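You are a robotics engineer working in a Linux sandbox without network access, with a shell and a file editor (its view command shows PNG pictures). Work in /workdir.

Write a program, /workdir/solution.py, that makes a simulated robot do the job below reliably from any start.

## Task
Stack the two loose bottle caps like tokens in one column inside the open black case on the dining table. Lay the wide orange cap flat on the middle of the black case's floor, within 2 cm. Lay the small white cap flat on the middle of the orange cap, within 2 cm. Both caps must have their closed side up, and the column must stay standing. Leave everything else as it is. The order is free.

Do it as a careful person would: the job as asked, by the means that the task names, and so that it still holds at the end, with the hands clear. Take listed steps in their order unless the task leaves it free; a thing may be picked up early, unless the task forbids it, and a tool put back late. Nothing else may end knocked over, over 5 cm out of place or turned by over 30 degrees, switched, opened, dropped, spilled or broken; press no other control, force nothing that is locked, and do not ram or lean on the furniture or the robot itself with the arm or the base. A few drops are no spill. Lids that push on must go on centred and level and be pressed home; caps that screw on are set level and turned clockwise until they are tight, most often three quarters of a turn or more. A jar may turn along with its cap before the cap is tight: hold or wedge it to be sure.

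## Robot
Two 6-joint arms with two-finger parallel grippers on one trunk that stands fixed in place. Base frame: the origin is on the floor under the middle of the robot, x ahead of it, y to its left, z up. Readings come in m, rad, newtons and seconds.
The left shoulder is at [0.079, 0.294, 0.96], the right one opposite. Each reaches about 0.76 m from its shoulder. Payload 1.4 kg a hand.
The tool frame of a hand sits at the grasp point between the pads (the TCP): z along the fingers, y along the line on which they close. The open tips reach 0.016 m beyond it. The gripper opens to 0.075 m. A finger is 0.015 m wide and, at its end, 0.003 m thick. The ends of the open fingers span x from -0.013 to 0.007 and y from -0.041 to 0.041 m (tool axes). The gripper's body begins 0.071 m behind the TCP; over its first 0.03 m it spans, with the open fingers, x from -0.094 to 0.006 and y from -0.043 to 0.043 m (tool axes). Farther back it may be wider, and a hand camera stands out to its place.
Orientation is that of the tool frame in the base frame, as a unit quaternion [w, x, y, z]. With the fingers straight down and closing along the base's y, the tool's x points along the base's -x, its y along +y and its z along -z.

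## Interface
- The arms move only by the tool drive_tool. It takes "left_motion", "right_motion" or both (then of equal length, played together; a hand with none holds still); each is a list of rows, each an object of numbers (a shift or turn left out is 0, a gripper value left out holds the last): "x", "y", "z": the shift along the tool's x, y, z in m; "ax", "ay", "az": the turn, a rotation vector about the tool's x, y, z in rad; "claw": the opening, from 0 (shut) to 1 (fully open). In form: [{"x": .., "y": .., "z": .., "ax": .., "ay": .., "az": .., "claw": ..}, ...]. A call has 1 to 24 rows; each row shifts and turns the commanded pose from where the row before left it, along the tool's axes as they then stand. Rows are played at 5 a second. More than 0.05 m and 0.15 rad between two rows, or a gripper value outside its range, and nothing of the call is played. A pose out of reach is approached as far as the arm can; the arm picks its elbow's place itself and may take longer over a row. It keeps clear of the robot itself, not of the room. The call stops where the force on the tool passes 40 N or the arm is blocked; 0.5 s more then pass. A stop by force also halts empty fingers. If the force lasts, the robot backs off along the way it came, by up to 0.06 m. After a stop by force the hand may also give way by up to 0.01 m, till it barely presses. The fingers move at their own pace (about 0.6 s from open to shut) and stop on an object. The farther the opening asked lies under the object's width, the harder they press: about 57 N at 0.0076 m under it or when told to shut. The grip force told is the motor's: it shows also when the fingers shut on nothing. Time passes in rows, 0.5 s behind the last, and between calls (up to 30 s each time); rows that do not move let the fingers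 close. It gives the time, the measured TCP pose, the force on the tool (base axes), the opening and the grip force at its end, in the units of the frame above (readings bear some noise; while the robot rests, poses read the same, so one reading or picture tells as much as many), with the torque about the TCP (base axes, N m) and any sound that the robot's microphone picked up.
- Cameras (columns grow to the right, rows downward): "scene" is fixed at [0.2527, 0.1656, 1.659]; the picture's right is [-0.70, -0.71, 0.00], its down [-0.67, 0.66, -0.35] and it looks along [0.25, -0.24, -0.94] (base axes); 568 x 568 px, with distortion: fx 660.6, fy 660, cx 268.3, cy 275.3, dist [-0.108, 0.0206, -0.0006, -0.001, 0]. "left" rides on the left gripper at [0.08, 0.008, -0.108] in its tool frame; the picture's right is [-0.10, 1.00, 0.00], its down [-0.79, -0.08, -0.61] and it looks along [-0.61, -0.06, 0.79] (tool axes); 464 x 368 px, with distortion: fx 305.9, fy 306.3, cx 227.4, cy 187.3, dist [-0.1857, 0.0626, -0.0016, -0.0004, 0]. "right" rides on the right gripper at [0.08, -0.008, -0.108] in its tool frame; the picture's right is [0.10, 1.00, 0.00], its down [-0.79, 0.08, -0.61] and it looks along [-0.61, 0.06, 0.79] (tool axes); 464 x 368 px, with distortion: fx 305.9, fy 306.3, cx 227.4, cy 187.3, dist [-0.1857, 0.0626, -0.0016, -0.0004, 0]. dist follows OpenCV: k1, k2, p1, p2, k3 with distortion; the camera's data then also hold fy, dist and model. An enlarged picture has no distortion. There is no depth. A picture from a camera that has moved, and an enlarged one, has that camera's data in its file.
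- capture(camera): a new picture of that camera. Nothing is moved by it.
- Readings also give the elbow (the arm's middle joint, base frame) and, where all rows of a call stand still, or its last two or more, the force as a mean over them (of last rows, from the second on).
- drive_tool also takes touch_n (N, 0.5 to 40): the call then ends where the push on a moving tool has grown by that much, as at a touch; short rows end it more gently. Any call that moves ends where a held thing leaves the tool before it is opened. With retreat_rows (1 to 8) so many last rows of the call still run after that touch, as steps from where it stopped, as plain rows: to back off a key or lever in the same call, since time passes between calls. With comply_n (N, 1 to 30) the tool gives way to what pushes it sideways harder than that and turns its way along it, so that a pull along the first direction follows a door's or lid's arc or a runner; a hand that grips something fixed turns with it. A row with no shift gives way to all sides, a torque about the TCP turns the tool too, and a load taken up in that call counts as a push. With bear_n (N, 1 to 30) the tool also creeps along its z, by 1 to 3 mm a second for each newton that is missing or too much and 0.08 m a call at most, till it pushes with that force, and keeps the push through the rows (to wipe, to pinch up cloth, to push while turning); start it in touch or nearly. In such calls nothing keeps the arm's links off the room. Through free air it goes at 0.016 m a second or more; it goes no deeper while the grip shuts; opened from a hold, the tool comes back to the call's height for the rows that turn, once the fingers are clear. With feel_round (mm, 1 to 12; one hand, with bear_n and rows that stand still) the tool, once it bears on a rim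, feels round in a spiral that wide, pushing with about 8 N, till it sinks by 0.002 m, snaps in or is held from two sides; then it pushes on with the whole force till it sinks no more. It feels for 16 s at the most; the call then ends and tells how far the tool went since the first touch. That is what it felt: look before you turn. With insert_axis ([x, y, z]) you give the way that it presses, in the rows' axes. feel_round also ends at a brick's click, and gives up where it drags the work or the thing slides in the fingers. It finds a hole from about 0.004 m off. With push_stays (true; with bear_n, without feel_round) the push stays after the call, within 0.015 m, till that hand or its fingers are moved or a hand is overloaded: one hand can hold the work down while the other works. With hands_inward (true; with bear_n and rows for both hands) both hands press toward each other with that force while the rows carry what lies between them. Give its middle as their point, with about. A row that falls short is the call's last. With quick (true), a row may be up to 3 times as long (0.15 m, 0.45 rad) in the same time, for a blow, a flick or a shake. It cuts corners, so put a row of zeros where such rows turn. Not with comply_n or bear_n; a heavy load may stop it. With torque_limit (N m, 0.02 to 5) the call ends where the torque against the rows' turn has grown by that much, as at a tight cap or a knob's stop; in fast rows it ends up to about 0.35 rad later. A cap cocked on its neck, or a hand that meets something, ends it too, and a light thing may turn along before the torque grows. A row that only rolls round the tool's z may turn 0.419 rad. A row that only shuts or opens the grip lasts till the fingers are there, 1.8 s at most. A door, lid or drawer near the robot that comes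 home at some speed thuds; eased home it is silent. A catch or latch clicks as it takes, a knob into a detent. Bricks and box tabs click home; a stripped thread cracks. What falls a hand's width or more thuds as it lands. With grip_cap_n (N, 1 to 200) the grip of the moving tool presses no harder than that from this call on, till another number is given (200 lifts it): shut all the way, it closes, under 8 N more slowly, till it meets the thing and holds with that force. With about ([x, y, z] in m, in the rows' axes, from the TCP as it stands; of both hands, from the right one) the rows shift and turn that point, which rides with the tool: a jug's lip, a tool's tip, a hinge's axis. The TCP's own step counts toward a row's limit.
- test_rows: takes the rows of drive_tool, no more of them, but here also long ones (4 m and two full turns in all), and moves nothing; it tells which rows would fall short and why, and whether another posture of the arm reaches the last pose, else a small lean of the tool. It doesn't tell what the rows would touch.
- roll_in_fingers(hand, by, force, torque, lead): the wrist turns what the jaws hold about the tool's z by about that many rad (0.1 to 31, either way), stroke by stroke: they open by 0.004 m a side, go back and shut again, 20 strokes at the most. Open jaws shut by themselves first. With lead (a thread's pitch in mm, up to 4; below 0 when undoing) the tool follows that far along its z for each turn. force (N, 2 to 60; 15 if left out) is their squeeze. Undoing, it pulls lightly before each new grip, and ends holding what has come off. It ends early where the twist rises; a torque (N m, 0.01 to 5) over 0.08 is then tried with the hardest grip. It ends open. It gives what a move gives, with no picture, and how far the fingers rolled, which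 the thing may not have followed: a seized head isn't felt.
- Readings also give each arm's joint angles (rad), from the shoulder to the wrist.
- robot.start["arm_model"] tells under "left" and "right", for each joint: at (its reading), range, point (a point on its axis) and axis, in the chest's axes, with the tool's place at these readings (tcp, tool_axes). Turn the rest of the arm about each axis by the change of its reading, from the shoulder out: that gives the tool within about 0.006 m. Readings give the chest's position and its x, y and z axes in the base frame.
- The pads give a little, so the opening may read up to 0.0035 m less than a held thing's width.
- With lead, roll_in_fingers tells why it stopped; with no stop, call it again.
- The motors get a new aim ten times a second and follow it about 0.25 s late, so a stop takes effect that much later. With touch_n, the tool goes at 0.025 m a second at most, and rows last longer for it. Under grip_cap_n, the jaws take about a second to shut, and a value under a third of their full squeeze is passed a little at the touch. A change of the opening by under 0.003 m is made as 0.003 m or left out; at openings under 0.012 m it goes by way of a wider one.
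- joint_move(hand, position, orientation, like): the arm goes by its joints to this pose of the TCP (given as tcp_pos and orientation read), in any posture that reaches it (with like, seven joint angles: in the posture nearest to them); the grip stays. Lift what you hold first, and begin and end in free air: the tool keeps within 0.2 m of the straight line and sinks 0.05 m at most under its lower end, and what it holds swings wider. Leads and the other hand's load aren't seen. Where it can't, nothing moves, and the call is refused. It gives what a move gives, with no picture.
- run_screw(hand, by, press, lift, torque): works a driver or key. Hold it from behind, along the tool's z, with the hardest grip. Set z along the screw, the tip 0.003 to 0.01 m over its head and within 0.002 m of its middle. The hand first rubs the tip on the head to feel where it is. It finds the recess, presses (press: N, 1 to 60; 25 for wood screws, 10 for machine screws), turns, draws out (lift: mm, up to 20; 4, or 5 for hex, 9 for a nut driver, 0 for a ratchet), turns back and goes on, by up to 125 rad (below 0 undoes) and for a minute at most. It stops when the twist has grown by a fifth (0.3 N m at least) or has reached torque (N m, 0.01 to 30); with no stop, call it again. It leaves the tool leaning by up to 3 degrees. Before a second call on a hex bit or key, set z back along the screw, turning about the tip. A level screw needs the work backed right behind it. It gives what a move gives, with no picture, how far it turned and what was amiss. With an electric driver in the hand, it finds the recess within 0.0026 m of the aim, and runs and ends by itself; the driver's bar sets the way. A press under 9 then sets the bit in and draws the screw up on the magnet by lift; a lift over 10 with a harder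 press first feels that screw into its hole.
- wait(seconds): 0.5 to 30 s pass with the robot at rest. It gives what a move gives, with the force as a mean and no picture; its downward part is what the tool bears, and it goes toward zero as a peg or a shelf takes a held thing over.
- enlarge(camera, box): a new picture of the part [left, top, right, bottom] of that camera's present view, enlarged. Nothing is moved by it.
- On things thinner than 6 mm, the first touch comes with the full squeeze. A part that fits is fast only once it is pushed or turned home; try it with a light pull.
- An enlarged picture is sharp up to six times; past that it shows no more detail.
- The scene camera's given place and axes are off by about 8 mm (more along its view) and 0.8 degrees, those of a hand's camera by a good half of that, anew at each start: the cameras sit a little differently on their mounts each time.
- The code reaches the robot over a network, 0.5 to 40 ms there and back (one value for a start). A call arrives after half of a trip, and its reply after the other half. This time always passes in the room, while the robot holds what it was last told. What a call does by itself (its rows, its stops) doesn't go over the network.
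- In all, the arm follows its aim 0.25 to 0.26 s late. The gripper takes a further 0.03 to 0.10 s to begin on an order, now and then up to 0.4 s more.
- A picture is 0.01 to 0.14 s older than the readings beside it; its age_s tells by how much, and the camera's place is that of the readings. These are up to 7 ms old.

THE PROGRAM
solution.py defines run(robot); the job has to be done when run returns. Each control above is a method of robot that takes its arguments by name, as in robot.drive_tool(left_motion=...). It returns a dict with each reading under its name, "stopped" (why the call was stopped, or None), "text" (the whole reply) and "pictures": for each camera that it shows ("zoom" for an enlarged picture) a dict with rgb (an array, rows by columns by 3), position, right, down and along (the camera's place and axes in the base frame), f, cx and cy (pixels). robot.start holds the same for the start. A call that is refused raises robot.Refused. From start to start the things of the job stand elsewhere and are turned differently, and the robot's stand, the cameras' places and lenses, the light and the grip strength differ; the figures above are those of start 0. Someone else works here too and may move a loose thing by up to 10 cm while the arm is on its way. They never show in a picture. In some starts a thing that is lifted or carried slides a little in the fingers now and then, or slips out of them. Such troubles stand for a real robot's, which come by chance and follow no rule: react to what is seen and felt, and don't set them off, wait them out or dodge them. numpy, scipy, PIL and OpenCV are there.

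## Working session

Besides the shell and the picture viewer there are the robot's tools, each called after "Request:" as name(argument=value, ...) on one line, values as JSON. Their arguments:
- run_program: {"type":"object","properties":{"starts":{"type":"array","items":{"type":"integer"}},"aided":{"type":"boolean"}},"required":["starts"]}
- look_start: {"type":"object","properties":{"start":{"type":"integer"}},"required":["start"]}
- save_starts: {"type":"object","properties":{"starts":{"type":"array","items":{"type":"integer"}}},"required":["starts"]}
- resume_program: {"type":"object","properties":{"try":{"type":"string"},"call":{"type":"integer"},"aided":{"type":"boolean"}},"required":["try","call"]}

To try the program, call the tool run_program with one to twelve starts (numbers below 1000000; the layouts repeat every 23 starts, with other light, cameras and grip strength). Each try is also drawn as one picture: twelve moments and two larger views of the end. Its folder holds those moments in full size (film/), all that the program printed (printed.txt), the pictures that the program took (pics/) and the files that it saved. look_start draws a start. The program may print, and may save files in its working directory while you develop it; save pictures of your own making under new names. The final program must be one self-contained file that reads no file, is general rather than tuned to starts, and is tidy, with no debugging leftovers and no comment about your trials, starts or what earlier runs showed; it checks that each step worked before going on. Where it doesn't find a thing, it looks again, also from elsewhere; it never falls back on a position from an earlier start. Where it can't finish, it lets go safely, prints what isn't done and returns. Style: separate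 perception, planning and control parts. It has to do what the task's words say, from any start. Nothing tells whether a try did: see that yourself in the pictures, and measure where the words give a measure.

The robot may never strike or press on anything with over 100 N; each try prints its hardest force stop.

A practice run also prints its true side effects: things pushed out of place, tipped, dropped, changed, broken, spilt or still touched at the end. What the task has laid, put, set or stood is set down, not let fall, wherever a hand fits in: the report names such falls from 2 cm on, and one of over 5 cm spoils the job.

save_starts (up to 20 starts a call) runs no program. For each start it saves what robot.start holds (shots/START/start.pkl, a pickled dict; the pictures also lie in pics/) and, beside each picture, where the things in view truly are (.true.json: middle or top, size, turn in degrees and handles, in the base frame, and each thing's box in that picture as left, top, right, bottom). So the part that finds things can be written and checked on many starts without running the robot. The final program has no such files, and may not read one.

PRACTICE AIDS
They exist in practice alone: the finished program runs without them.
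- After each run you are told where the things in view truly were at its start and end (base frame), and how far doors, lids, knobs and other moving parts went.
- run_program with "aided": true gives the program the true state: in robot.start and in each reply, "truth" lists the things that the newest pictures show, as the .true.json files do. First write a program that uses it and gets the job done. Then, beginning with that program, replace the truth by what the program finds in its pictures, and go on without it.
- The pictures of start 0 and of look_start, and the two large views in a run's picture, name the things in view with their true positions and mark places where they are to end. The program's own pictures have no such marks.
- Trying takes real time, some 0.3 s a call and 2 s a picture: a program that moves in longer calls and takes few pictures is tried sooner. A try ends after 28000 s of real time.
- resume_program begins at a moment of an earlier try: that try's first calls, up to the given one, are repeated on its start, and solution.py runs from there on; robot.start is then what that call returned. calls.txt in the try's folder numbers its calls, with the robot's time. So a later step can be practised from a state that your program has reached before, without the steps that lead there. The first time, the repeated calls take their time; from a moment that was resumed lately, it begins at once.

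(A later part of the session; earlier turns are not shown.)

```bash
cd /workdir && ls && wc -l src/*.py && cat src/a_head.py src/b_see.py
```

```text
dev
pics
runs
shots
solution.py
src
start0
  125 src/a_head.py
  312 src/b_see.py
   64 src/c_table.py
  105 src/d_survey.py
  261 src/e_plan.py
  305 src/f_ctl.py
   77 src/g_job.py
 1249 total
"""Stack two bottle caps, closed side up, in the middle of an open black case.

The scene camera tells roughly where things are.  Each hand then steers by its
own camera, in which its fingers, the cap and the target are measured together,
so that the errors of the arm's readings drop out.  After every transfer the
table is surveyed anew, and the next step follows from what is seen.

Parts: geometry, perception, planning, control, job.  Units: m, rad, N.
"""
from dataclasses import dataclass, replace

import cv2
import numpy as np
from scipy.spatial.transform import Rotation

# =============================================================================
# Geometry
# =============================================================================

UP = np.array([0.0, 0.0, 1.0])
TABLE_Z = 0.76
CASE_FLOOR = 0.004          # the case's floor above its underside
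FULL_GAP = 0.075            # the gripper's widest opening
PINCH = np.array([-0.001, 0.0, 0.010])      # the point of the tool that goes on a cap's axis
PINCH_HEIGHT = 0.0135                       # ... this far above the cap's lower edge


def turn(vector):
    """The rotation matrix of a rotation vector."""
    return cv2.Rodrigues(np.asarray(vector, float))[0]


def turn_vector(matrix):
    return Rotation.from_matrix(matrix).as_rotvec()


def turn_between(start, end):
    """The shortest rotation vector that takes one unit vector to another."""
    axis = np.cross(start, end)
    sine = np.linalg.norm(axis)
    return axis * np.arctan2(sine, start @ end) / sine if sine > 1e-9 else np.zeros(3)


def level(heading):
    """The level unit vector of a heading."""
    return np.array([np.cos(heading), np.sin(heading), 0.0])


def at_height(point, z):
    return np.array([point[0], point[1], z])


def level_distance(a, b):
    return float(np.hypot(a[0] - b[0], a[1] - b[1]))


@dataclass(frozen=True, eq=False)
class Pose:
    """A frame: its origin, and its axes as the columns of a matrix."""
    origin: np.ndarray
    axes: np.ndarray

    def outward(self, points):
        """From this frame's coordinates to those around it."""
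        return np.asarray(points) @ self.axes.T + self.origin

    def inward(self, points):
        return (np.asarray(points) - self.origin) @ self.axes

    def carrying(self, other):
        """A pose given in this frame, in the coordinates around it."""
        return Pose(self.outward(other.origin), self.axes @ other.axes)

    def seeing(self, other):
        """A pose given in the coordinates around this frame, in this frame."""
        return Pose(self.inward(other.origin), self.axes.T @ other.axes)

    def shifted(self, shift):
        return Pose(self.origin + shift, self.axes)

    def turned(self, vector, about=None):
        about = self.origin if about is None else about
        rotation = turn(vector)
        return Pose(about + rotation @ (self.origin - about), rotation @ self.axes)

    @property
    def tilt(self):
        """The angle between the frame's z and the vertical."""
        return float(np.arccos(np.clip(self.axes[2, 2], -1.0, 1.0)))


def upright(point, yaw=0.0):
    return Pose(np.asarray(point, float), turn(UP * yaw))


@dataclass(frozen=True, eq=False)
class Shape:
    """A convex prism; its frame sits in the middle of its underside."""
    name: str
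    footprint: np.ndarray
    height: float

    @property
    def corners(self):
        return np.vstack([np.c_[self.footprint, np.full(len(self.footprint), z)]
                          for z in (0.0, self.height)])

    @property
    def radius(self):
        return float(np.linalg.norm(self.footprint, axis=1).max())


def disc(name, diameter, height):
    angles = np.linspace(0, 2 * np.pi, 40, endpoint=False)
    return Shape(name, diameter / 2 * np.c_[np.cos(angles), np.sin(angles)], height)


def box(name, length, width, height):
    signs = np.array([[1, 1], [-1, 1], [-1, -1], [1, -1]])
    return Shape(name, signs * [length / 2, width / 2], height)


ORANGE = disc("orange cap", 0.045, 0.020)
WHITE = disc("white cap", 0.029, 0.018)
CASE = box("black case", 0.153, 0.123, 0.0375)


# =============================================================================
# Perception
# =============================================================================

class Picture:
    """A camera's picture, with the maps between space and pixels."""

    def __init__(self, data, shrink=1):
        self.rgb = cv2.resize(np.asarray(data["rgb"], np.float32), None, fx=1 / shrink, fy=1 / shrink,
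                              interpolation=cv2.INTER_AREA)
        axes = np.column_stack([data["right"], data["down"], data["along"]])
        self.pose = Pose(np.array(data["position"], float), Rotation.from_matrix(axes).as_matrix())
        self.focal = np.array([data["f"], data.get("fy", data["f"])]) / shrink
        self.centre = (np.array([data["cx"], data["cy"]]) + 0.5) / shrink - 0.5
        self.dist = np.array(data.get("dist", np.zeros(5)), float)
        self.size = np.array(self.rgb.shape[1::-1])
        self.hidden = np.zeros(self.rgb.shape[:2], np.uint8)
        self.logs = np.log(cv2.GaussianBlur(self.rgb, (0, 0), 0.8) + 15.0)
        self.usual_brightness = np.median(self.logs.mean(axis=-1))

    def project(self, points):
        local = self.pose.inward(np.atleast_2d(points))
        x, y = (local[:, :2] / np.maximum(local[:, 2:], 0.01)).T
        k1, k2, p1, p2, k3 = self.dist
        r2 = x * x + y * y
        radial = 1 + r2 * (k1 + r2 * (k2 + r2 * k3))
        bent = np.c_[x * radial + 2 * p1 * x * y + p2 * (r2 + 2 * x * x),
                     y * radial + p1 * (r2 + 2 * y * y) + 2 * p2 * x * y]
        return bent * self.focal + self.centre

    def on_plane(self, pixels, z):
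        """Where the pixels' rays meet a level plane; NaN where they do not."""
        bent = (np.atleast_2d(pixels) - self.centre) / self.focal
        flat = cv2.undistortPoints(bent[:, None], np.eye(3), self.dist)[:, 0]
        rays = np.c_[flat, np.ones(len(flat))] @ self.pose.axes.T
        fall = np.where(rays[:, 2] < -0.02, rays[:, 2], np.nan)
        return self.pose.origin + rays * ((z - self.pose.origin[2]) / fall)[:, None]

    def scale(self, point):
        """Pixels per metre at a point."""
        return self.focal[0] / max(self.pose.inward(point)[2], 0.01)

    def shows(self, pixels):
        """Which pixels lie in the picture and are not hidden."""
        inside = np.all((pixels > 3) & (pixels < self.size - 4), axis=1)
        column, row = np.clip(np.rint(pixels), 0, self.size - 1).astype(int).T
        return inside & (self.hidden[row, column] == 0)

    def hide(self, corners, margin):
        """Marks what a convex body covers, so that no edges are taken from there."""
        hull = cv2.convexHull(np.clip(self.project(corners), -3000, 3000).astype(np.int32))
        cv2.fillConvexPoly(self.hidden, hull, 1)
        cv2.polylines(self.hidden, [hull], True, 1, 2 * margin)


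def sample(image, pixels):
    """An image's values at an (n, m, 2) array of pixels."""
    pixels = np.ascontiguousarray(pixels, np.float32)
    return cv2.remap(image, pixels, None, cv2.INTER_LINEAR, borderMode=cv2.BORDER_REPLICATE)


# ---- Colour cues: higher on the thing than around it, whatever the light ----

def orange_cue(logs):
    return logs[..., 0] - logs[..., 2]


def white_cue(logs):
    return 0.5 * (logs[..., 1] - 2.5 * (logs[..., 0] - logs[..., 1]))


def black_cue(logs):
    top = logs.max(axis=-1)
    return -0.7 * (top + 1.5 * (top - logs.min(axis=-1)))


CUES = {ORANGE: orange_cue, WHITE: white_cue, CASE: black_cue}
CUE_STEP = 0.05             # a cue's fall per pixel at a clear edge
COLOUR_STEP = 6.0           # ... and the colour's change, in grey levels


# ---- Fitting outlines to edges ----

@dataclass(frozen=True, eq=False)
class Sighting:
    pose: Pose
    support: float          # the share of the visible outline that lies on an edge
    visible: float          # the share of the outline that is in view

    @property
    def merit(self):
        return self.support * self.visible ** 0.25


def spread_along(ring, lengths, count):
    """Evenly spread points on a polyline, and the line's direction at each."""
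    ends = np.cumsum(lengths)
    marks = (np.arange(count) + 0.5) / count * ends[-1]
    piece = np.searchsorted(ends, marks)
    steps = np.diff(ring, axis=0)[piece]
    left = (ends[piece] - marks) / lengths[piece]
    return ring[piece + 1] - steps * left[:, None], steps


def silhouette(picture, shape):
    """A function that gives a shape's outline, in the shape's frame, for a pose."""
    corners, count = shape.corners, 120 if shape is CASE else 72

    def outline(pose):
        local = picture.pose.inward(pose.outward(corners))
        flat = local[:, :2] / np.maximum(local[:, 2:], 0.01)
        hull = cv2.convexHull(flat.astype(np.float32), returnPoints=False).ravel()
        hull = np.r_[hull, hull[0]]
        return spread_along(corners[hull], np.linalg.norm(np.diff(flat[hull], axis=0), axis=1), count)
    return outline


def traced(picture, pose, points, steps):
    """An outline's pixels and outward normals."""
    pixels = picture.project(pose.outward(points))
    along = picture.project(pose.outward(points + 0.01 * steps)) - pixels
    along /= np.linalg.norm(along, axis=1, keepdims=True) + 1e-12
    return pixels, np.c_[along[:, 1], -along[:, 0]]


def profiles(image, pixels, normals, reach):
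    """The image across the outline, in half pixels from inside to outside."""
    offsets = np.arange(-2 * reach, 2 * reach + 1) / 2
    lines = pixels[:, None] + offsets[None, :, None] * normals[:, None]
    sideways = (normals[:, ::-1] * [1, -1])[:, None]
    return offsets, sum(sample(image, lines + side * sideways) for side in (-1, 0, 1)) / 3


def steepest_fall(offsets, values, reach):
    """For each profile, where it falls most steeply near its middle, and by how much a pixel."""
    fall = (values[:, :-4] - values[:, 4:]) / 2
    offsets = offsets[2:-2]
    nearness = np.where(np.abs(offsets) <= reach, np.exp(-0.5 * (offsets / reach) ** 2), 0.0)
    rows = np.arange(len(fall))
    best = np.clip(np.argmax(fall * nearness, axis=1), 2, len(offsets) - 3)
    best += np.argmax([fall[rows, best + step] for step in (-1, 0, 1)], axis=0) - 1
    before, peak, after = (fall[rows, best + step] for step in (-1, 0, 1))
    between = np.clip((after - before) / np.maximum(2 * (2 * peak - before - after), 1e-9), -1, 1)
    return offsets[best] + between / 2, peak


def cue_edges(cue_image, pixels, normals, reach):
    offsets, values = profiles(cue_image, pixels, normals, reach + 2)
    shift, fall = steepest_fall(offsets, values, reach)
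    return shift, np.clip(fall / CUE_STEP, 0, 1)


def colour_edges(picture, pixels, normals):
    """Finds edges finely, by the colours that meet at each point."""
    offsets, colours = profiles(picture.rgb, pixels, normals, 4)
    contrast = colours[:, :4].mean(axis=1) - colours[:, -4:].mean(axis=1)
    size = np.linalg.norm(contrast, axis=1, keepdims=True)
    shift, fall = steepest_fall(offsets, np.einsum("nmc,nc->nm", colours, contrast / (size + 1e-6)), 2)
    return shift, np.clip(fall / COLOUR_STEP, 0, 1)


def judged(picture, cue_image, outline, pose):
    """How well an outline lies on edges that have the thing's colour on their inner side."""
    pixels, normals = traced(picture, pose, *outline(pose))
    shift, weight = colour_edges(picture, pixels, normals)
    cue = profiles(cue_image, pixels, normals, 4)[1]
    drop = cue[:, 2:7].mean(axis=1) - cue[:, -3:].mean(axis=1)
    shown = picture.shows(pixels)
    on_edge = shown & (np.abs(shift) < 1.3) & (weight > 0.4) & (drop > CUE_STEP)
    return Sighting(pose, on_edge.sum() / max(shown.sum(), 1), shown.mean())


def fit_outline(picture, cue_image, outline, start, prior, doubt, reaches=(7, 5)):
    """Moves a pose till its outline lies on the picture's edges.

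    doubt holds how far the pose may lie from the prior: along the prior's axes and about them.
    """
    pose, doubt, axes = start, np.asarray(doubt, float), prior.axes
    for reach in (*reaches, 4, 3, 2, 0, 0):
        points, steps = outline(pose)
        pixels, normals = traced(picture, pose, points, steps)
        shift, weight = (cue_edges(cue_image, pixels, normals, reach) if reach
                         else colour_edges(picture, pixels, normals))
        weight = weight * picture.shows(pixels)
        places = pose.outward(points)
        motions = [*axes.T, *(np.cross(axis, places - pose.origin) for axis in axes.T)]
        slopes = np.column_stack([np.sum((picture.project(places + 1e-5 * motion) - pixels) * normals, axis=1)
                                  for motion in motions]) / 1e-5
        astray = np.r_[prior.inward(pose.origin), turn_vector(axes.T @ pose.axes)]
        change = np.zeros(6)
        for _ in range(4):
            trust = weight / (1 + ((shift - slopes @ change) / max(0.4 * reach, 0.6)) ** 2) ** 2
            change = np.linalg.solve(slopes.T @ (slopes * trust[:, None]) + np.diag(doubt ** -2),
                                     slopes.T @ (trust * shift) - astray / doubt ** 2)
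        pose = pose.turned(axes @ change[3:]).shifted(axes @ change[:3])
    return judged(picture, cue_image, outline, pose)


def best_shifts(picture, cue_image, outline, poses, reach, count):
    """Slides each pose's outline over the picture and returns the best placed poses."""
    smooth = cv2.GaussianBlur(cue_image, (0, 0), 1.3)
    slope = np.dstack([cv2.Sobel(smooth, cv2.CV_32F, *order) / 8 for order in ((1, 0), (0, 1))])
    slope[picture.hidden > 0] = 0
    pad = 2 * reach + 1
    slope = np.pad(slope, ((pad, pad), (pad, pad), (0, 0)))
    found = []
    for pose in poses:
        pixels, normals = traced(picture, pose, *outline(pose))
        score = np.zeros((reach + 1, reach + 1), np.float32)
        for (column, row), normal in zip(np.rint(pixels).astype(int) + pad - reach, normals):
            if 0 <= column < slope.shape[1] - pad and 0 <= row < slope.shape[0] - pad:
                window = slope[row:row + pad:2, column:column + pad:2]
                score += np.clip(window @ (-normal / CUE_STEP).astype(np.float32), -1, 1)
        row, column = np.unravel_index(np.argmax(score), score.shape)
        camera = picture.pose
        right, down = (2 * np.array([column, row]) - reach) / picture.scale(pose.origin)
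        found.append((score[row, column], pose.shifted(camera.axes @ [right, down, 0.0])))
    return [pose for _, pose in sorted(found, key=lambda entry: -entry[0])[:count]]


def nearer_and_farther(picture, pose, depth, count):
    ray = pose.origin - picture.pose.origin
    return [pose.shifted(ray / np.linalg.norm(ray) * step) for step in np.linspace(-depth, depth, count)]


def locate(picture, shape, expected, spread, tilt):
    """Finds a shape that lies within about spread (m) and tilt (rad) of its expected pose."""
    cue_image, outline = CUES[shape](picture.logs), silhouette(picture, shape)
    swings = (-0.07, 0.0, 0.07) if shape is CASE else (0.0,)
    doubt = [spread] * 3 + [tilt, tilt, 0.06 if shape is CASE else 1e-4]
    reach = int(np.clip(2.5 * spread * picture.scale(expected.origin), 8, 90))
    poses = [pose for swing in swings
             for pose in nearer_and_farther(picture, expected.turned(UP * swing), 1.5 * spread, 5)]
    reaches = (14, 10, 7, 5) if shape is CASE else (7, 5)
    return max((fit_outline(picture, cue_image, outline, start, expected, doubt, reaches)
                for start in best_shifts(picture, cue_image, outline, poses, reach, 4)),
               key=lambda fit: fit.merit)


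def locate_held(picture, cap, expected):
    """Finds a cap between the fingers; its y axis is the line on which they close."""
    cue_image, outline = CUES[cap](picture.logs), silhouette(picture, cap)
    doubt = [0.004, 0.0005, 0.004, 0.01, 0.06, 1e-4]
    pinch = expected.outward(UP * PINCH_HEIGHT)
    starts = [expected.shifted(expected.axes @ [ahead, 0.0, up]).turned(expected.axes[:, 1] * pitch, pinch)
              for ahead in (0.0, -0.006, 0.006) for up in (0.0, -0.005, 0.005) for pitch in (0.0, -0.25, 0.25)]
    fits = [fit_outline(picture, cue_image, outline, start, start, doubt, (5,)) for start in starts]

    def worth(fit):
        change = expected.seeing(fit.pose)
        return fit.merit - 10 * np.linalg.norm(change.origin) - 0.3 * change.tilt
    return max(fits, key=worth)


def search(picture, shape, z, within, tilt):
    """Looks for a shape that stands at a height, wherever within(place) holds; the best come first."""
    cue_image, outline = CUES[shape](picture.logs), silhouette(picture, shape)
    tile, yaws = (80, np.arange(24) * np.pi / 24) if shape is CASE else (40, [0.0])
    tiles = np.mgrid[tile // 2:picture.size[0]:tile, tile // 2:picture.size[1]:tile].reshape(2, -1).T
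    poses = [upright(at_height(place, z), yaw)
             for place in picture.on_plane(tiles, z + shape.height / 2) if within(place) for yaw in yaws]
    doubt = [0.015] * 3 + [tilt, tilt, 0.1 if shape is CASE else 1e-4]
    fits = [fit_outline(picture, cue_image, outline, start, start, doubt)
            for start in best_shifts(picture, cue_image, outline, poses, tile // 2 + 2, 10)]
    return sorted(fits, key=lambda fit: -fit.merit)


# ---- The fingers as the hand's camera sees them ----

# One finger in the tool's frame, with y counted from its pad.
FINGER_OUTLINE = np.array([[-0.0197, 0.0005, 0.0005], [-0.0062, 0.0, 0.0155], [0.0047, 0.0, 0.0160],
                           [0.0045, 0.0027, 0.0168], [0.0053, 0.0073, -0.0107], [0.0056, 0.0125, -0.0230]])
FINGER_BODY = np.array([[0.005, 0.0, 0.017], [-0.007, 0.0, 0.017], [0.005, 0.003, 0.017],
                        [0.006, 0.021, -0.044], [0.006, 0.026, -0.065], [0.006, 0.024, -0.085],
                        [0.006, 0.0, -0.085], [-0.09, 0.0, -0.075]])


def finger(points, side, gap):
    return (points + [0.0, gap / 2, 0.0]) * [1, side, 1]


def find_fingers(picture, shut_picture, tool, gap):
    """Where the tool truly is, going by the fingertips that leave the picture's sides on shutting."""
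    lengths = np.linalg.norm(np.diff(FINGER_OUTLINE, axis=0), axis=1) * [0.6, 1, 3, 1, 0.6]
    halves = [spread_along(finger(FINGER_OUTLINE, side, gap)[::-side], lengths[::-side], 36) for side in (-1, 1)]
    points, steps = (np.vstack(parts) for parts in zip(*halves))

    def outline(_):
        return points, -steps
    change = picture.logs - shut_picture.logs
    change = np.linalg.norm(change - np.median(change), axis=-1)
    cue_image = cv2.GaussianBlur(np.minimum(change, 0.4), (0, 0), 0.7)
    starts = best_shifts(picture, cue_image, outline, nearer_and_farther(picture, tool, 0.012, 9), 24, 2)
    doubt = [0.01] * 3 + [0.006] * 3
    return max((fit_outline(picture, cue_image, outline, start, tool, doubt) for start in starts),
               key=lambda fit: fit.support)


def hide_fingers(picture, tool, gap):
    for side in (-1, 1):
        picture.hide(tool.outward(finger(FINGER_BODY, side, gap)), 3)


def hide_near_walls(picture, case):
    """Marks the case's walls that stand between the camera and its inside."""
    camera = case.inward(picture.pose.origin)
    for first, second in ((0, 1), (1, 2), (2, 3), (3, 0)):
        outward = (CASE.footprint[first] + CASE.footprint[second]) / 2
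        if camera[:2] @ outward > outward @ outward:
            picture.hide(case.outward(CASE.corners[[first, second, first + 4, second + 4]]), 4)
```

```bash
cd /workdir && cat src/c_table.py src/d_survey.py src/e_plan.py
```

```text
# ---- What else lies on the table ----

def bare_table(picture):
    """Marks the pixels that show the table itself: its red-brown, and the gloss that fades into it."""
    logs = cv2.GaussianBlur(picture.logs, (0, 0), 1.0)
    redness = logs[..., 0] - logs[..., 1]
    reddish = redness > np.percentile(redness, [15, 85]).mean()
    slope = np.hypot(*(cv2.Sobel(logs, cv2.CV_32F, *order) / 8 for order in ((1, 0), (0, 1))))
    smooth = slope.max(axis=-1) < 0.03
    patches = cv2.connectedComponents(smooth.astype(np.uint8), connectivity=4)[1]
    share = np.bincount(patches.ravel(), reddish.ravel()) / np.maximum(np.bincount(patches.ravel()), 1)
    return reddish | (smooth & (share[patches] > 0.6))


def round_kernel(radius):
    return cv2.getStructuringElement(cv2.MORPH_ELLIPSE, (2 * radius + 1,) * 2)


class TableMap:
    """A grid over the table: how much bare room there is round each cell, and how high things may stand."""
    CELL = 0.004
    CELLS = np.moveaxis(np.mgrid[0.0:1.0:CELL, -0.8:0.8:CELL], 0, -1)

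    def __init__(self, picture):
        shape = self.CELLS.shape[:2]
        pixels = picture.project(np.c_[self.CELLS.reshape(-1, 2), np.full(np.prod(shape), TABLE_Z + 0.005)])
        bare = sample(bare_table(picture).astype(np.float32), pixels.reshape(*shape, 2)) > 0.5
        bare &= picture.shows(pixels).reshape(shape)
        bare = cv2.morphologyEx(bare.astype(np.uint8), cv2.MORPH_CLOSE, round_kernel(1))
        bare = cv2.morphologyEx(bare, cv2.MORPH_OPEN, round_kernel(3))
        _, pieces, stats, _ = cv2.connectedComponentsWithStats(bare)
        top = np.zeros(shape, np.uint8)
        if len(stats) > 1:
            largest = pieces == 1 + np.argmax(stats[1:, cv2.CC_STAT_AREA])
            cv2.fillConvexPoly(top, cv2.convexHull(cv2.findNonZero(largest.astype(np.uint8))), 1)
        self.room = cv2.distanceTransform(bare & top, cv2.DIST_L2, 5) * self.CELL
        self.covered = cv2.erode(top, round_kernel(3)) & (1 - bare)

    def index(self, points):
        cells = np.rint((np.asarray(points)[..., :2] - self.CELLS[0, 0]) / self.CELL).astype(int)
        return tuple(np.moveaxis(np.clip(cells, 0, np.array(self.room.shape) - 1), -1, 0))

    def heights(self, places, but_for):
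        """How high things stand on each cell, leaving out some of the known ones.

        Unknown things count as higher the wider they are.
        """
        covered, known = self.covered.copy(), np.zeros(self.room.shape, np.float32)
        for shape, pose in places.items():
            ring = np.column_stack(self.index(pose.outward(shape.corners[:len(shape.footprint)]))[::-1])
            cv2.fillConvexPoly(covered, ring, 0)
            cv2.polylines(covered, [ring], True, 0, 9)
            if shape not in but_for:
                cv2.polylines(known, [ring], True, pose.origin[2] + shape.height - TABLE_Z)
        width = cv2.distanceTransform(covered, cv2.DIST_L2, 5) * self.CELL
        return np.maximum(known, np.clip(3 * width - 0.008, 0.016, 0.1) * covered)

    def free_spots(self, room):
        """Places on the table with that much bare room round them."""
        step = round(0.04 / self.CELL)
        cells = self.CELLS[::step, ::step][self.room[::step, ::step] > room]
        return [at_height(cell, TABLE_Z) for cell in cells]


# ---- Telling where the things of the job are ----

def top_face(picture, shape, pose, shares):
    """The colours, as logs, on rings of the top face; shares are their sizes against the outline."""
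    rings = np.vstack([np.c_[shape.footprint * share, np.full(len(shape.footprint), shape.height)]
                       for share in shares])
    return sample(picture.logs, picture.project(pose.outward(rings))[None])[0]


def has_colour(picture, shape, pose):
    red, green, blue = np.median(top_face(picture, shape, pose, (0.7, 0.8)), axis=0)
    brightness = (red + green + blue) / 3 - picture.usual_brightness
    if shape is ORANGE:
        return red - green > 0.4 and red - blue > 0.65
    if shape is WHITE:
        return abs(red - green) < 0.2 and abs(red - blue) < 0.35 and brightness > 0.3
    return brightness < -0.3


def shows_closed_side(picture, cap, pose):
    """A closed top is evenly coloured; the hollow side is not."""
    brightness = top_face(picture, cap, pose, (0.1, 0.3, 0.5, 0.7)).mean(axis=1)
    return np.ptp(np.percentile(brightness, [5, 95])) < 0.15


def candidates(picture, shape, tilt):
    """The distinct places in a picture at which the shape may stand, the likeliest first."""
    found = []
    for fit in search(picture, shape, TABLE_Z, within_reach, tilt):
        if (fit.merit > 0.45 and has_colour(picture, shape, fit.pose)
                and all(level_distance(fit.pose.origin, other.pose.origin) > 0.02 for other in found)):
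            found.append(fit)
    return found


def within_reach(place):
    return place[0] > 0.1 and np.hypot(place[0], abs(place[1]) - 0.3) < 0.9


def standing_on(z, camera, shape, pose):
    """A seen pose, slid along the camera's ray till it stands upright at a height."""
    ray = pose.outward(UP * shape.height / 2) - camera
    middle = camera + ray * (z + shape.height / 2 - camera[2]) / ray[2]
    return upright(at_height(middle, z), np.arctan2(pose.axes[1, 0], pose.axes[0, 0]))


def in_case(case, point):
    return bool(np.all(np.abs(case.inward(point)[:2]) < CASE.footprint[0]))


def settled(seen, camera):
    """Stands each seen thing on what is under it: the table, the case's floor or the orange cap."""
    places = {}
    for shape in filter(seen.__contains__, (CASE, ORANGE, WHITE)):
        pose = standing_on(TABLE_Z, camera, shape, seen[shape])
        if CASE in places and in_case(places[CASE], pose.origin):
            pose = standing_on(TABLE_Z + CASE_FLOOR, camera, shape, pose)
        if ORANGE in places:
            on_top = standing_on(places[ORANGE].origin[2] + ORANGE.height, camera, shape, pose)
            if level_distance(on_top.origin, places[ORANGE].origin) < ORANGE.radius:
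                pose = on_top
        places[shape] = pose
    return places


def close_up(robot, picture, shape, pose):
    """An enlarged scene picture of a thing."""
    half = np.clip(1.8 * shape.radius * picture.scale(pose.origin), 48, picture.size.min() / 2)
    middle = np.clip(picture.project(pose.origin)[0], half, picture.size - half)
    reply = robot.enlarge(camera="scene", box=[int(edge) for edge in np.r_[middle - half, middle + half]])
    enlarged = Picture(reply["pictures"]["zoom"], shrink=2)
    enlarged.usual_brightness = picture.usual_brightness
    return enlarged


def survey_from_above(robot, picture, shapes):
    """The things that a scene picture shows, each confirmed in an enlarged picture."""
    seen = {}
    for shape in shapes:
        for guess in candidates(picture, shape, 1e-4)[:3]:
            enlarged = close_up(robot, picture, shape, guess.pose)
            if shape is ORANGE and WHITE in seen:
                enlarged.hide(seen[WHITE].outward(WHITE.corners), 2)
            fit = locate(enlarged, shape, guess.pose, 0.008, 1e-4)
            covered = enlarged.hidden.any() and level_distance(fit.pose.origin, seen[WHITE].origin) < 0.04
            trace("zoom", shape, enlarged, fit)
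            if fit.merit > 0.6 and (shape is CASE or covered or shows_closed_side(enlarged, shape, fit.pose)):
                seen[shape] = fit.pose
                break
    return settled(seen, picture.pose.origin)


def survey_by_hand(picture, known):
    """The things that a hand's picture shows, lined up with those whose places are known."""
    seen = {}
    for shape in (CASE, ORANGE, WHITE):
        fits = [fit for fit in candidates(picture, shape, 0.04) if fit.merit > 0.7]
        if fits:
            seen[shape] = fits[0].pose
    places = settled(seen, picture.pose.origin)
    shifts = [at_height(known[shape].origin - places[shape].origin, 0.0) for shape in places if shape in known]
    shift = min((shift for shift in shifts if np.linalg.norm(shift) < 0.08), key=np.linalg.norm, default=0.0)
    return {shape: pose.shifted(shift) for shape, pose in places.items()}


# =============================================================================
# Planning
# =============================================================================

class Setback(Exception):
    """A step did not work out; the job goes on from a new look at the table."""


# ---- The arm's kinematics ----

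MOVING_JOINTS = [0, 1, 3, 4, 5, 6]
ELBOW = 2
ELBOW_FOR_GOALS = 0.5       # the straightest elbow for a pose that is to be reached
ELBOW_FOR_AIMS = 0.3        # ... and for a command, which also has to make up for sag


class ArmModel:
    """Forward and inverse kinematics, for many poses at once."""

    def __init__(self, model, chest):
        self.zero, self.limits, points, axes = (np.array(model[key], float)[MOVING_JOINTS]
                                                for key in ("at", "range", "point", "axis"))
        self.points, self.axes = points + chest, axes / np.linalg.norm(axes, axis=1, keepdims=True)
        self.tool = Pose(model["tcp"] + chest, Rotation.from_matrix(np.transpose(model["tool_axes"])).as_matrix())
        self.base = at_height(self.points[0], 0.0)

    def chain(self, joints):
        """The tool's places and axes, and each joint's pivots and hinges."""
        axes, shift, pivots, hinges = np.eye(3)[None], np.zeros((len(joints), 3)), [], []
        for point, axis, angles in zip(self.points, self.axes, (joints - self.zero).T):
            pivots.append(axes @ point + shift)
            axes = axes @ Rotation.from_rotvec(np.outer(angles, axis)).as_matrix()
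            hinges.append(axes @ axis)
            shift = pivots[-1] - axes @ point
        return axes @ self.tool.origin + shift, axes @ self.tool.axes, np.stack(pivots, 1), np.stack(hinges, 1)

    def forward(self, joints):
        origins, axes = self.chain(np.atleast_2d(joints))[:2]
        return [Pose(*frame) for frame in zip(origins, axes)]

    def bounds(self, elbow):
        spare = 0.02 if elbow == ELBOW_FOR_AIMS else 0.06
        low, high = self.limits[:, 0] + spare, self.limits[:, 1] - spare
        low[ELBOW] = elbow
        return low, high

    def inverse(self, poses, elbow=ELBOW_FOR_GOALS):
        """Joint angles for poses, and by what distance and angle they miss them.

        At the edge of its reach the arm rather tilts the tool than falls short.
        """
        origins, axes = np.array([pose.origin for pose in poses]), np.array([pose.axes for pose in poses])
        low, high = self.bounds(elbow)
        joints = np.tile([0.0, 0.8, 1.3, 0.6, np.pi / 2, 0.0], (len(poses), 1))
        joints[:, 0] = self.bearing(origins.T)
        for lever in [0.2] * 8 + [0.04] * 14:
            tips, frames, pivots, hinges = self.chain(joints)
            twist = turn_vector(axes @ frames.swapaxes(1, 2))
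            slopes = np.concatenate([np.cross(hinges, tips[:, None] - pivots), lever * hinges], axis=2)
            pull = slopes @ np.c_[origins - tips, lever * twist][..., None]
            free = ~(((joints <= low) & (pull[..., 0] < 0)) | ((joints >= high) & (pull[..., 0] > 0)))[..., None]
            slopes = slopes * free
            step = np.linalg.solve(slopes @ slopes.swapaxes(1, 2) + 2e-5 * np.eye(6), pull * free)[..., 0]
            joints = np.clip(joints + step / np.maximum(1, np.abs(step).max(axis=1) / 0.3)[:, None], low, high)
        return joints, np.linalg.norm(origins - tips, axis=1), np.linalg.norm(twist, axis=1)

    def bearing(self, point):
        return np.arctan2(point[1] - self.base[1], point[0] - self.base[0])

    def arc(self, start, end, shares):
        """Poses between two others, on a way that swings round the shoulder."""
        first, last = self.bearing(start.origin), self.bearing(end.origin)
        start, end = start.turned(-UP * first, self.base), end.turned(-UP * last, self.base)
        twist = turn_vector(end.axes @ start.axes.T)
        return [start.turned(twist * share).shifted((end.origin - start.origin) * share)
                .turned(UP * (first + (last - first) * share), self.base) for share in shares]


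# ---- How the hand stands at a cap ----
# A site is the frame of a cap where it is taken or put, with x along the hand's heading.

HOVER = np.array([-0.010, 0.0, 0.042])
LOOK_OUT = np.array([-0.050, 0.0, 0.125])
BEFORE_CASE = np.array([-0.050, 0.0, 0.0])
CARRY_HEIGHT = 0.06         # of a carried cap's lower edge over the table
CAMERA = np.array([0.08, 0.0, -0.108])


def leaning(lean):
    """The tool's axes with its fingers leaning forward from straight down."""
    return turn([0.0, np.pi - lean, 0.0])


def pinching(lean):
    """The tool in the frame of the cap that it pinches."""
    return Pose(UP * PINCH_HEIGHT - leaning(lean) @ PINCH, leaning(lean))


def looking_out(lean):
    return Pose(LOOK_OUT, leaning(min(lean, np.radians(27))))


def underside(gap):
    """Points on the lowest parts of the hand, in the tool's frame."""
    edge = np.array([[-0.007, 0.002, 0.016], [0.005, 0.002, 0.016], [0.005, 0.005, 0.004], [0.005, 0.007, -0.008],
                     [0.006, 0.012, -0.020], [0.006, 0.016, -0.032], [0.006, 0.021, -0.044], [0.006, 0.026, -0.065]])
    fingers = [finger(edge * [1, outer, 1], side, gap) for side in (-1, 1) for outer in (0, 1)]
    body = [[x, y, -0.071] for x in (0.006, -0.044, -0.094) for y in (-0.043, 0.0, 0.043)]
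    camera = CAMERA + [[x, y, z] for x in (-0.012, 0.012) for y in (-0.02, 0.0, 0.02) for z in (-0.012, 0.012)]
    return np.vstack([*fingers, body, camera])


@dataclass(frozen=True, eq=False)
class Stance:
    site: Pose
    gap: float
    cost: float


@dataclass(frozen=True, eq=False)
class Transfer:
    """One arm's carrying a cap; onto is the thing that it is put on, or None for the bare table."""
    cap: Shape
    onto: Shape
    side: str
    lean: float
    take: Stance
    put: Stance
    height: float
    cost: float


def excess(value, free, unit):
    return (np.maximum(value - free, 0.0) / unit) ** 2


class Planner:
    """Chooses the arm, its lean and its headings for moving one cap."""
    LEANS = np.radians(np.arange(16, 47, 3))
    SWERVES = np.radians(np.arange(-75, 76, 15))
    DETOUR_COST = 14.0

    def __init__(self, models, table, places, cap, failures):
        self.models, self.table, self.places, self.cap, self.failures = models, table, places, cap, failures
        self.obstacles = {}
        for onto in (None, ORANGE):
            heights = table.heights(places, (cap, onto))
            self.obstacles[onto] = [cv2.dilate(heights, round_kernel(cells)) for cells in (1, 3, 5)]

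    def crowding(self, points, under):
        """How far the hand's low parts would come into things, or near to them."""
        cells, heights = self.table.index(points), points[:, 2] - TABLE_Z
        return sum(weight * np.clip((grown[cells] + 0.008 - heights) * (grown[cells] > 0), 0, 0.02).max()
                   for weight, grown in zip((1200, 250, 80), self.obstacles[under]))

    def stances(self, side, point, taking):
        """For each lean the best stance at a point, or None."""
        model = self.models[side]
        sites = [upright(point, model.bearing(point) + swerve) for swerve in self.SWERVES]
        high = UP * (TABLE_Z + CARRY_HEIGHT - point[2])
        ways = [[site.carrying(pose) for pose in (pinching(lean), pinching(lean).shifted(high),
                                                  looking_out(lean) if taking else
                                                  pinching(lean).shifted(high + BEFORE_CASE))]
                for lean in self.LEANS for site in sites]
        joints, miss, twist = model.inverse([pose for way in ways for pose in way])
        cameras = np.array([pose.outward(CAMERA) for pose in model.forward(joints)])
        fits = ((miss < 0.003) & (cameras[:, 0] > 0.15)
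                & (np.linalg.norm((cameras - model.base)[:, :2], axis=1) > 0.14)).reshape(-1, 3).all(axis=1)
        twist = twist.reshape(-1, 3)
        fits &= (twist[:, 0] < np.radians(2 if taking else 8)) & (twist[:, 1:].max(axis=1) < np.radians(14))
        strain = excess(-joints[::3, ELBOW], -0.95, 0.2) + excess(twist[:, 0], 0.0, np.radians(3))
        gaps = ((0.03, 0.0), (0.014, 3.0)) if taking else ((0.014, 0.0),)
        under = ORANGE if point[2] > TABLE_Z + ORANGE.height / 2 else None
        best = [None] * len(self.LEANS)
        for index in np.flatnonzero(fits):
            row, column = divmod(index, len(sites))
            site = sites[column]
            cost = strain[index] + 1.5 * self.SWERVES[column] ** 2 + self.bad_memory(side, site)
            for spare, penalty in gaps:
                gap = min(2 * self.cap.radius + spare, FULL_GAP)
                total = cost + penalty + self.crowding(ways[index][0].outward(underside(gap)), under)
                if best[row] is None or total < best[row].cost:
                    best[row] = Stance(site, gap, total)
        return best

    def bad_memory(self, side, site):
        """The cost of trying again much as in an attempt that failed."""
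        return sum(3.0 * np.exp(-(np.linalg.norm(turn_vector(site.axes.T @ tried.axes)) / 0.3) ** 2) + 0.5
                   for used, tried in self.failures
                   if used == side and level_distance(site.origin, tried.origin) < 0.015)

    def carry_height(self, start, end):
        way = self.table.index(np.linspace(start, end, 40))
        return TABLE_Z + max(CARRY_HEIGHT, self.obstacles[None][-1][way].max() + 0.015)

    def direct(self, start, end, onto):
        """The best transfer by one arm, or None."""
        options = []
        for side in self.models:
            for lean, take, put in zip(self.LEANS, self.stances(side, start, True), self.stances(side, end, False)):
                if take and put:
                    cost = (take.cost + put.cost + excess(lean, np.radians(34), np.radians(6))
                            + excess(-lean, -np.radians(26), np.radians(8)))
                    options.append(Transfer(self.cap, onto, side, lean, take, put, self.carry_height(start, end), cost))
        return min(options, key=lambda transfer: transfer.cost, default=None)

    def spots(self, near):
        """Bare places on the table, the nearest first."""
        spots = [spot for spot in self.table.free_spots(0.055)
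                 if all(level_distance(spot, pose.origin) > shape.radius + 0.05 for shape, pose in self.places.items())]
        return sorted(spots, key=lambda spot: level_distance(spot, near))

    def via_table(self, start, end, onto):
        """The first leg of the best way that sets the cap down on the table once, and that way's cost."""
        middle = np.mean([model.base for model in self.models.values()], axis=0) + [0.36, 0.0, 0.0]
        options = []
        for spot in self.spots((start + middle) / 2)[:10]:
            first = self.direct(start, spot, None)
            second = first and self.direct(spot, end, onto)
            if second:
                options.append((first, first.cost + second.cost + self.DETOUR_COST))
        return min(options, key=lambda option: option[1], default=(None, np.inf))

    def transfer(self, onto, aside=False):
        """The next transfer on the cap's way onto a thing; aside asks for a stop on the table first."""
        start = self.places[self.cap].origin
        end = self.places[onto].origin + UP * seat_height(onto)
        best = None if aside else self.direct(start, end, onto)
        if best is None or best.cost > self.DETOUR_COST + 6:
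            detour, cost = self.via_table(start, end, onto)
            if best is None or cost < best.cost:
                best = detour
        if best is None:
            raise Setback(f"no arm can bring the {self.cap.name} to the {onto.name}")
        return best


def seat_height(shape):
    """How far above a thing's underside a cap comes to lie on it."""
    return CASE_FLOOR if shape is CASE else shape.height


# ---- What is still to do ----

def offset(places, upper, lower):
    """How far a cap lies from the middle of the thing that it belongs on; infinite if it is not on it."""
    if upper not in places or lower not in places:
        return np.inf
    resting = abs(places[upper].origin[2] - places[lower].origin[2] - seat_height(lower)) < 0.001
    return level_distance(places[upper].origin, places[lower].origin) if resting else np.inf


def next_move(places):
    """The cap to move, what it belongs on and whether it has to go aside first; None when all is done."""
    stacked = np.isfinite(offset(places, WHITE, ORANGE))
    if offset(places, ORANGE, CASE) > (0.016 if stacked else 0.012):
        in_the_way = stacked or (WHITE in places and level_distance(places[WHITE].origin, places[CASE].origin) < 0.05)
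        return (WHITE, CASE, True) if in_the_way else (ORANGE, CASE, False)
    return (WHITE, ORANGE, False) if offset(places, WHITE, ORANGE) > 0.012 else None
```

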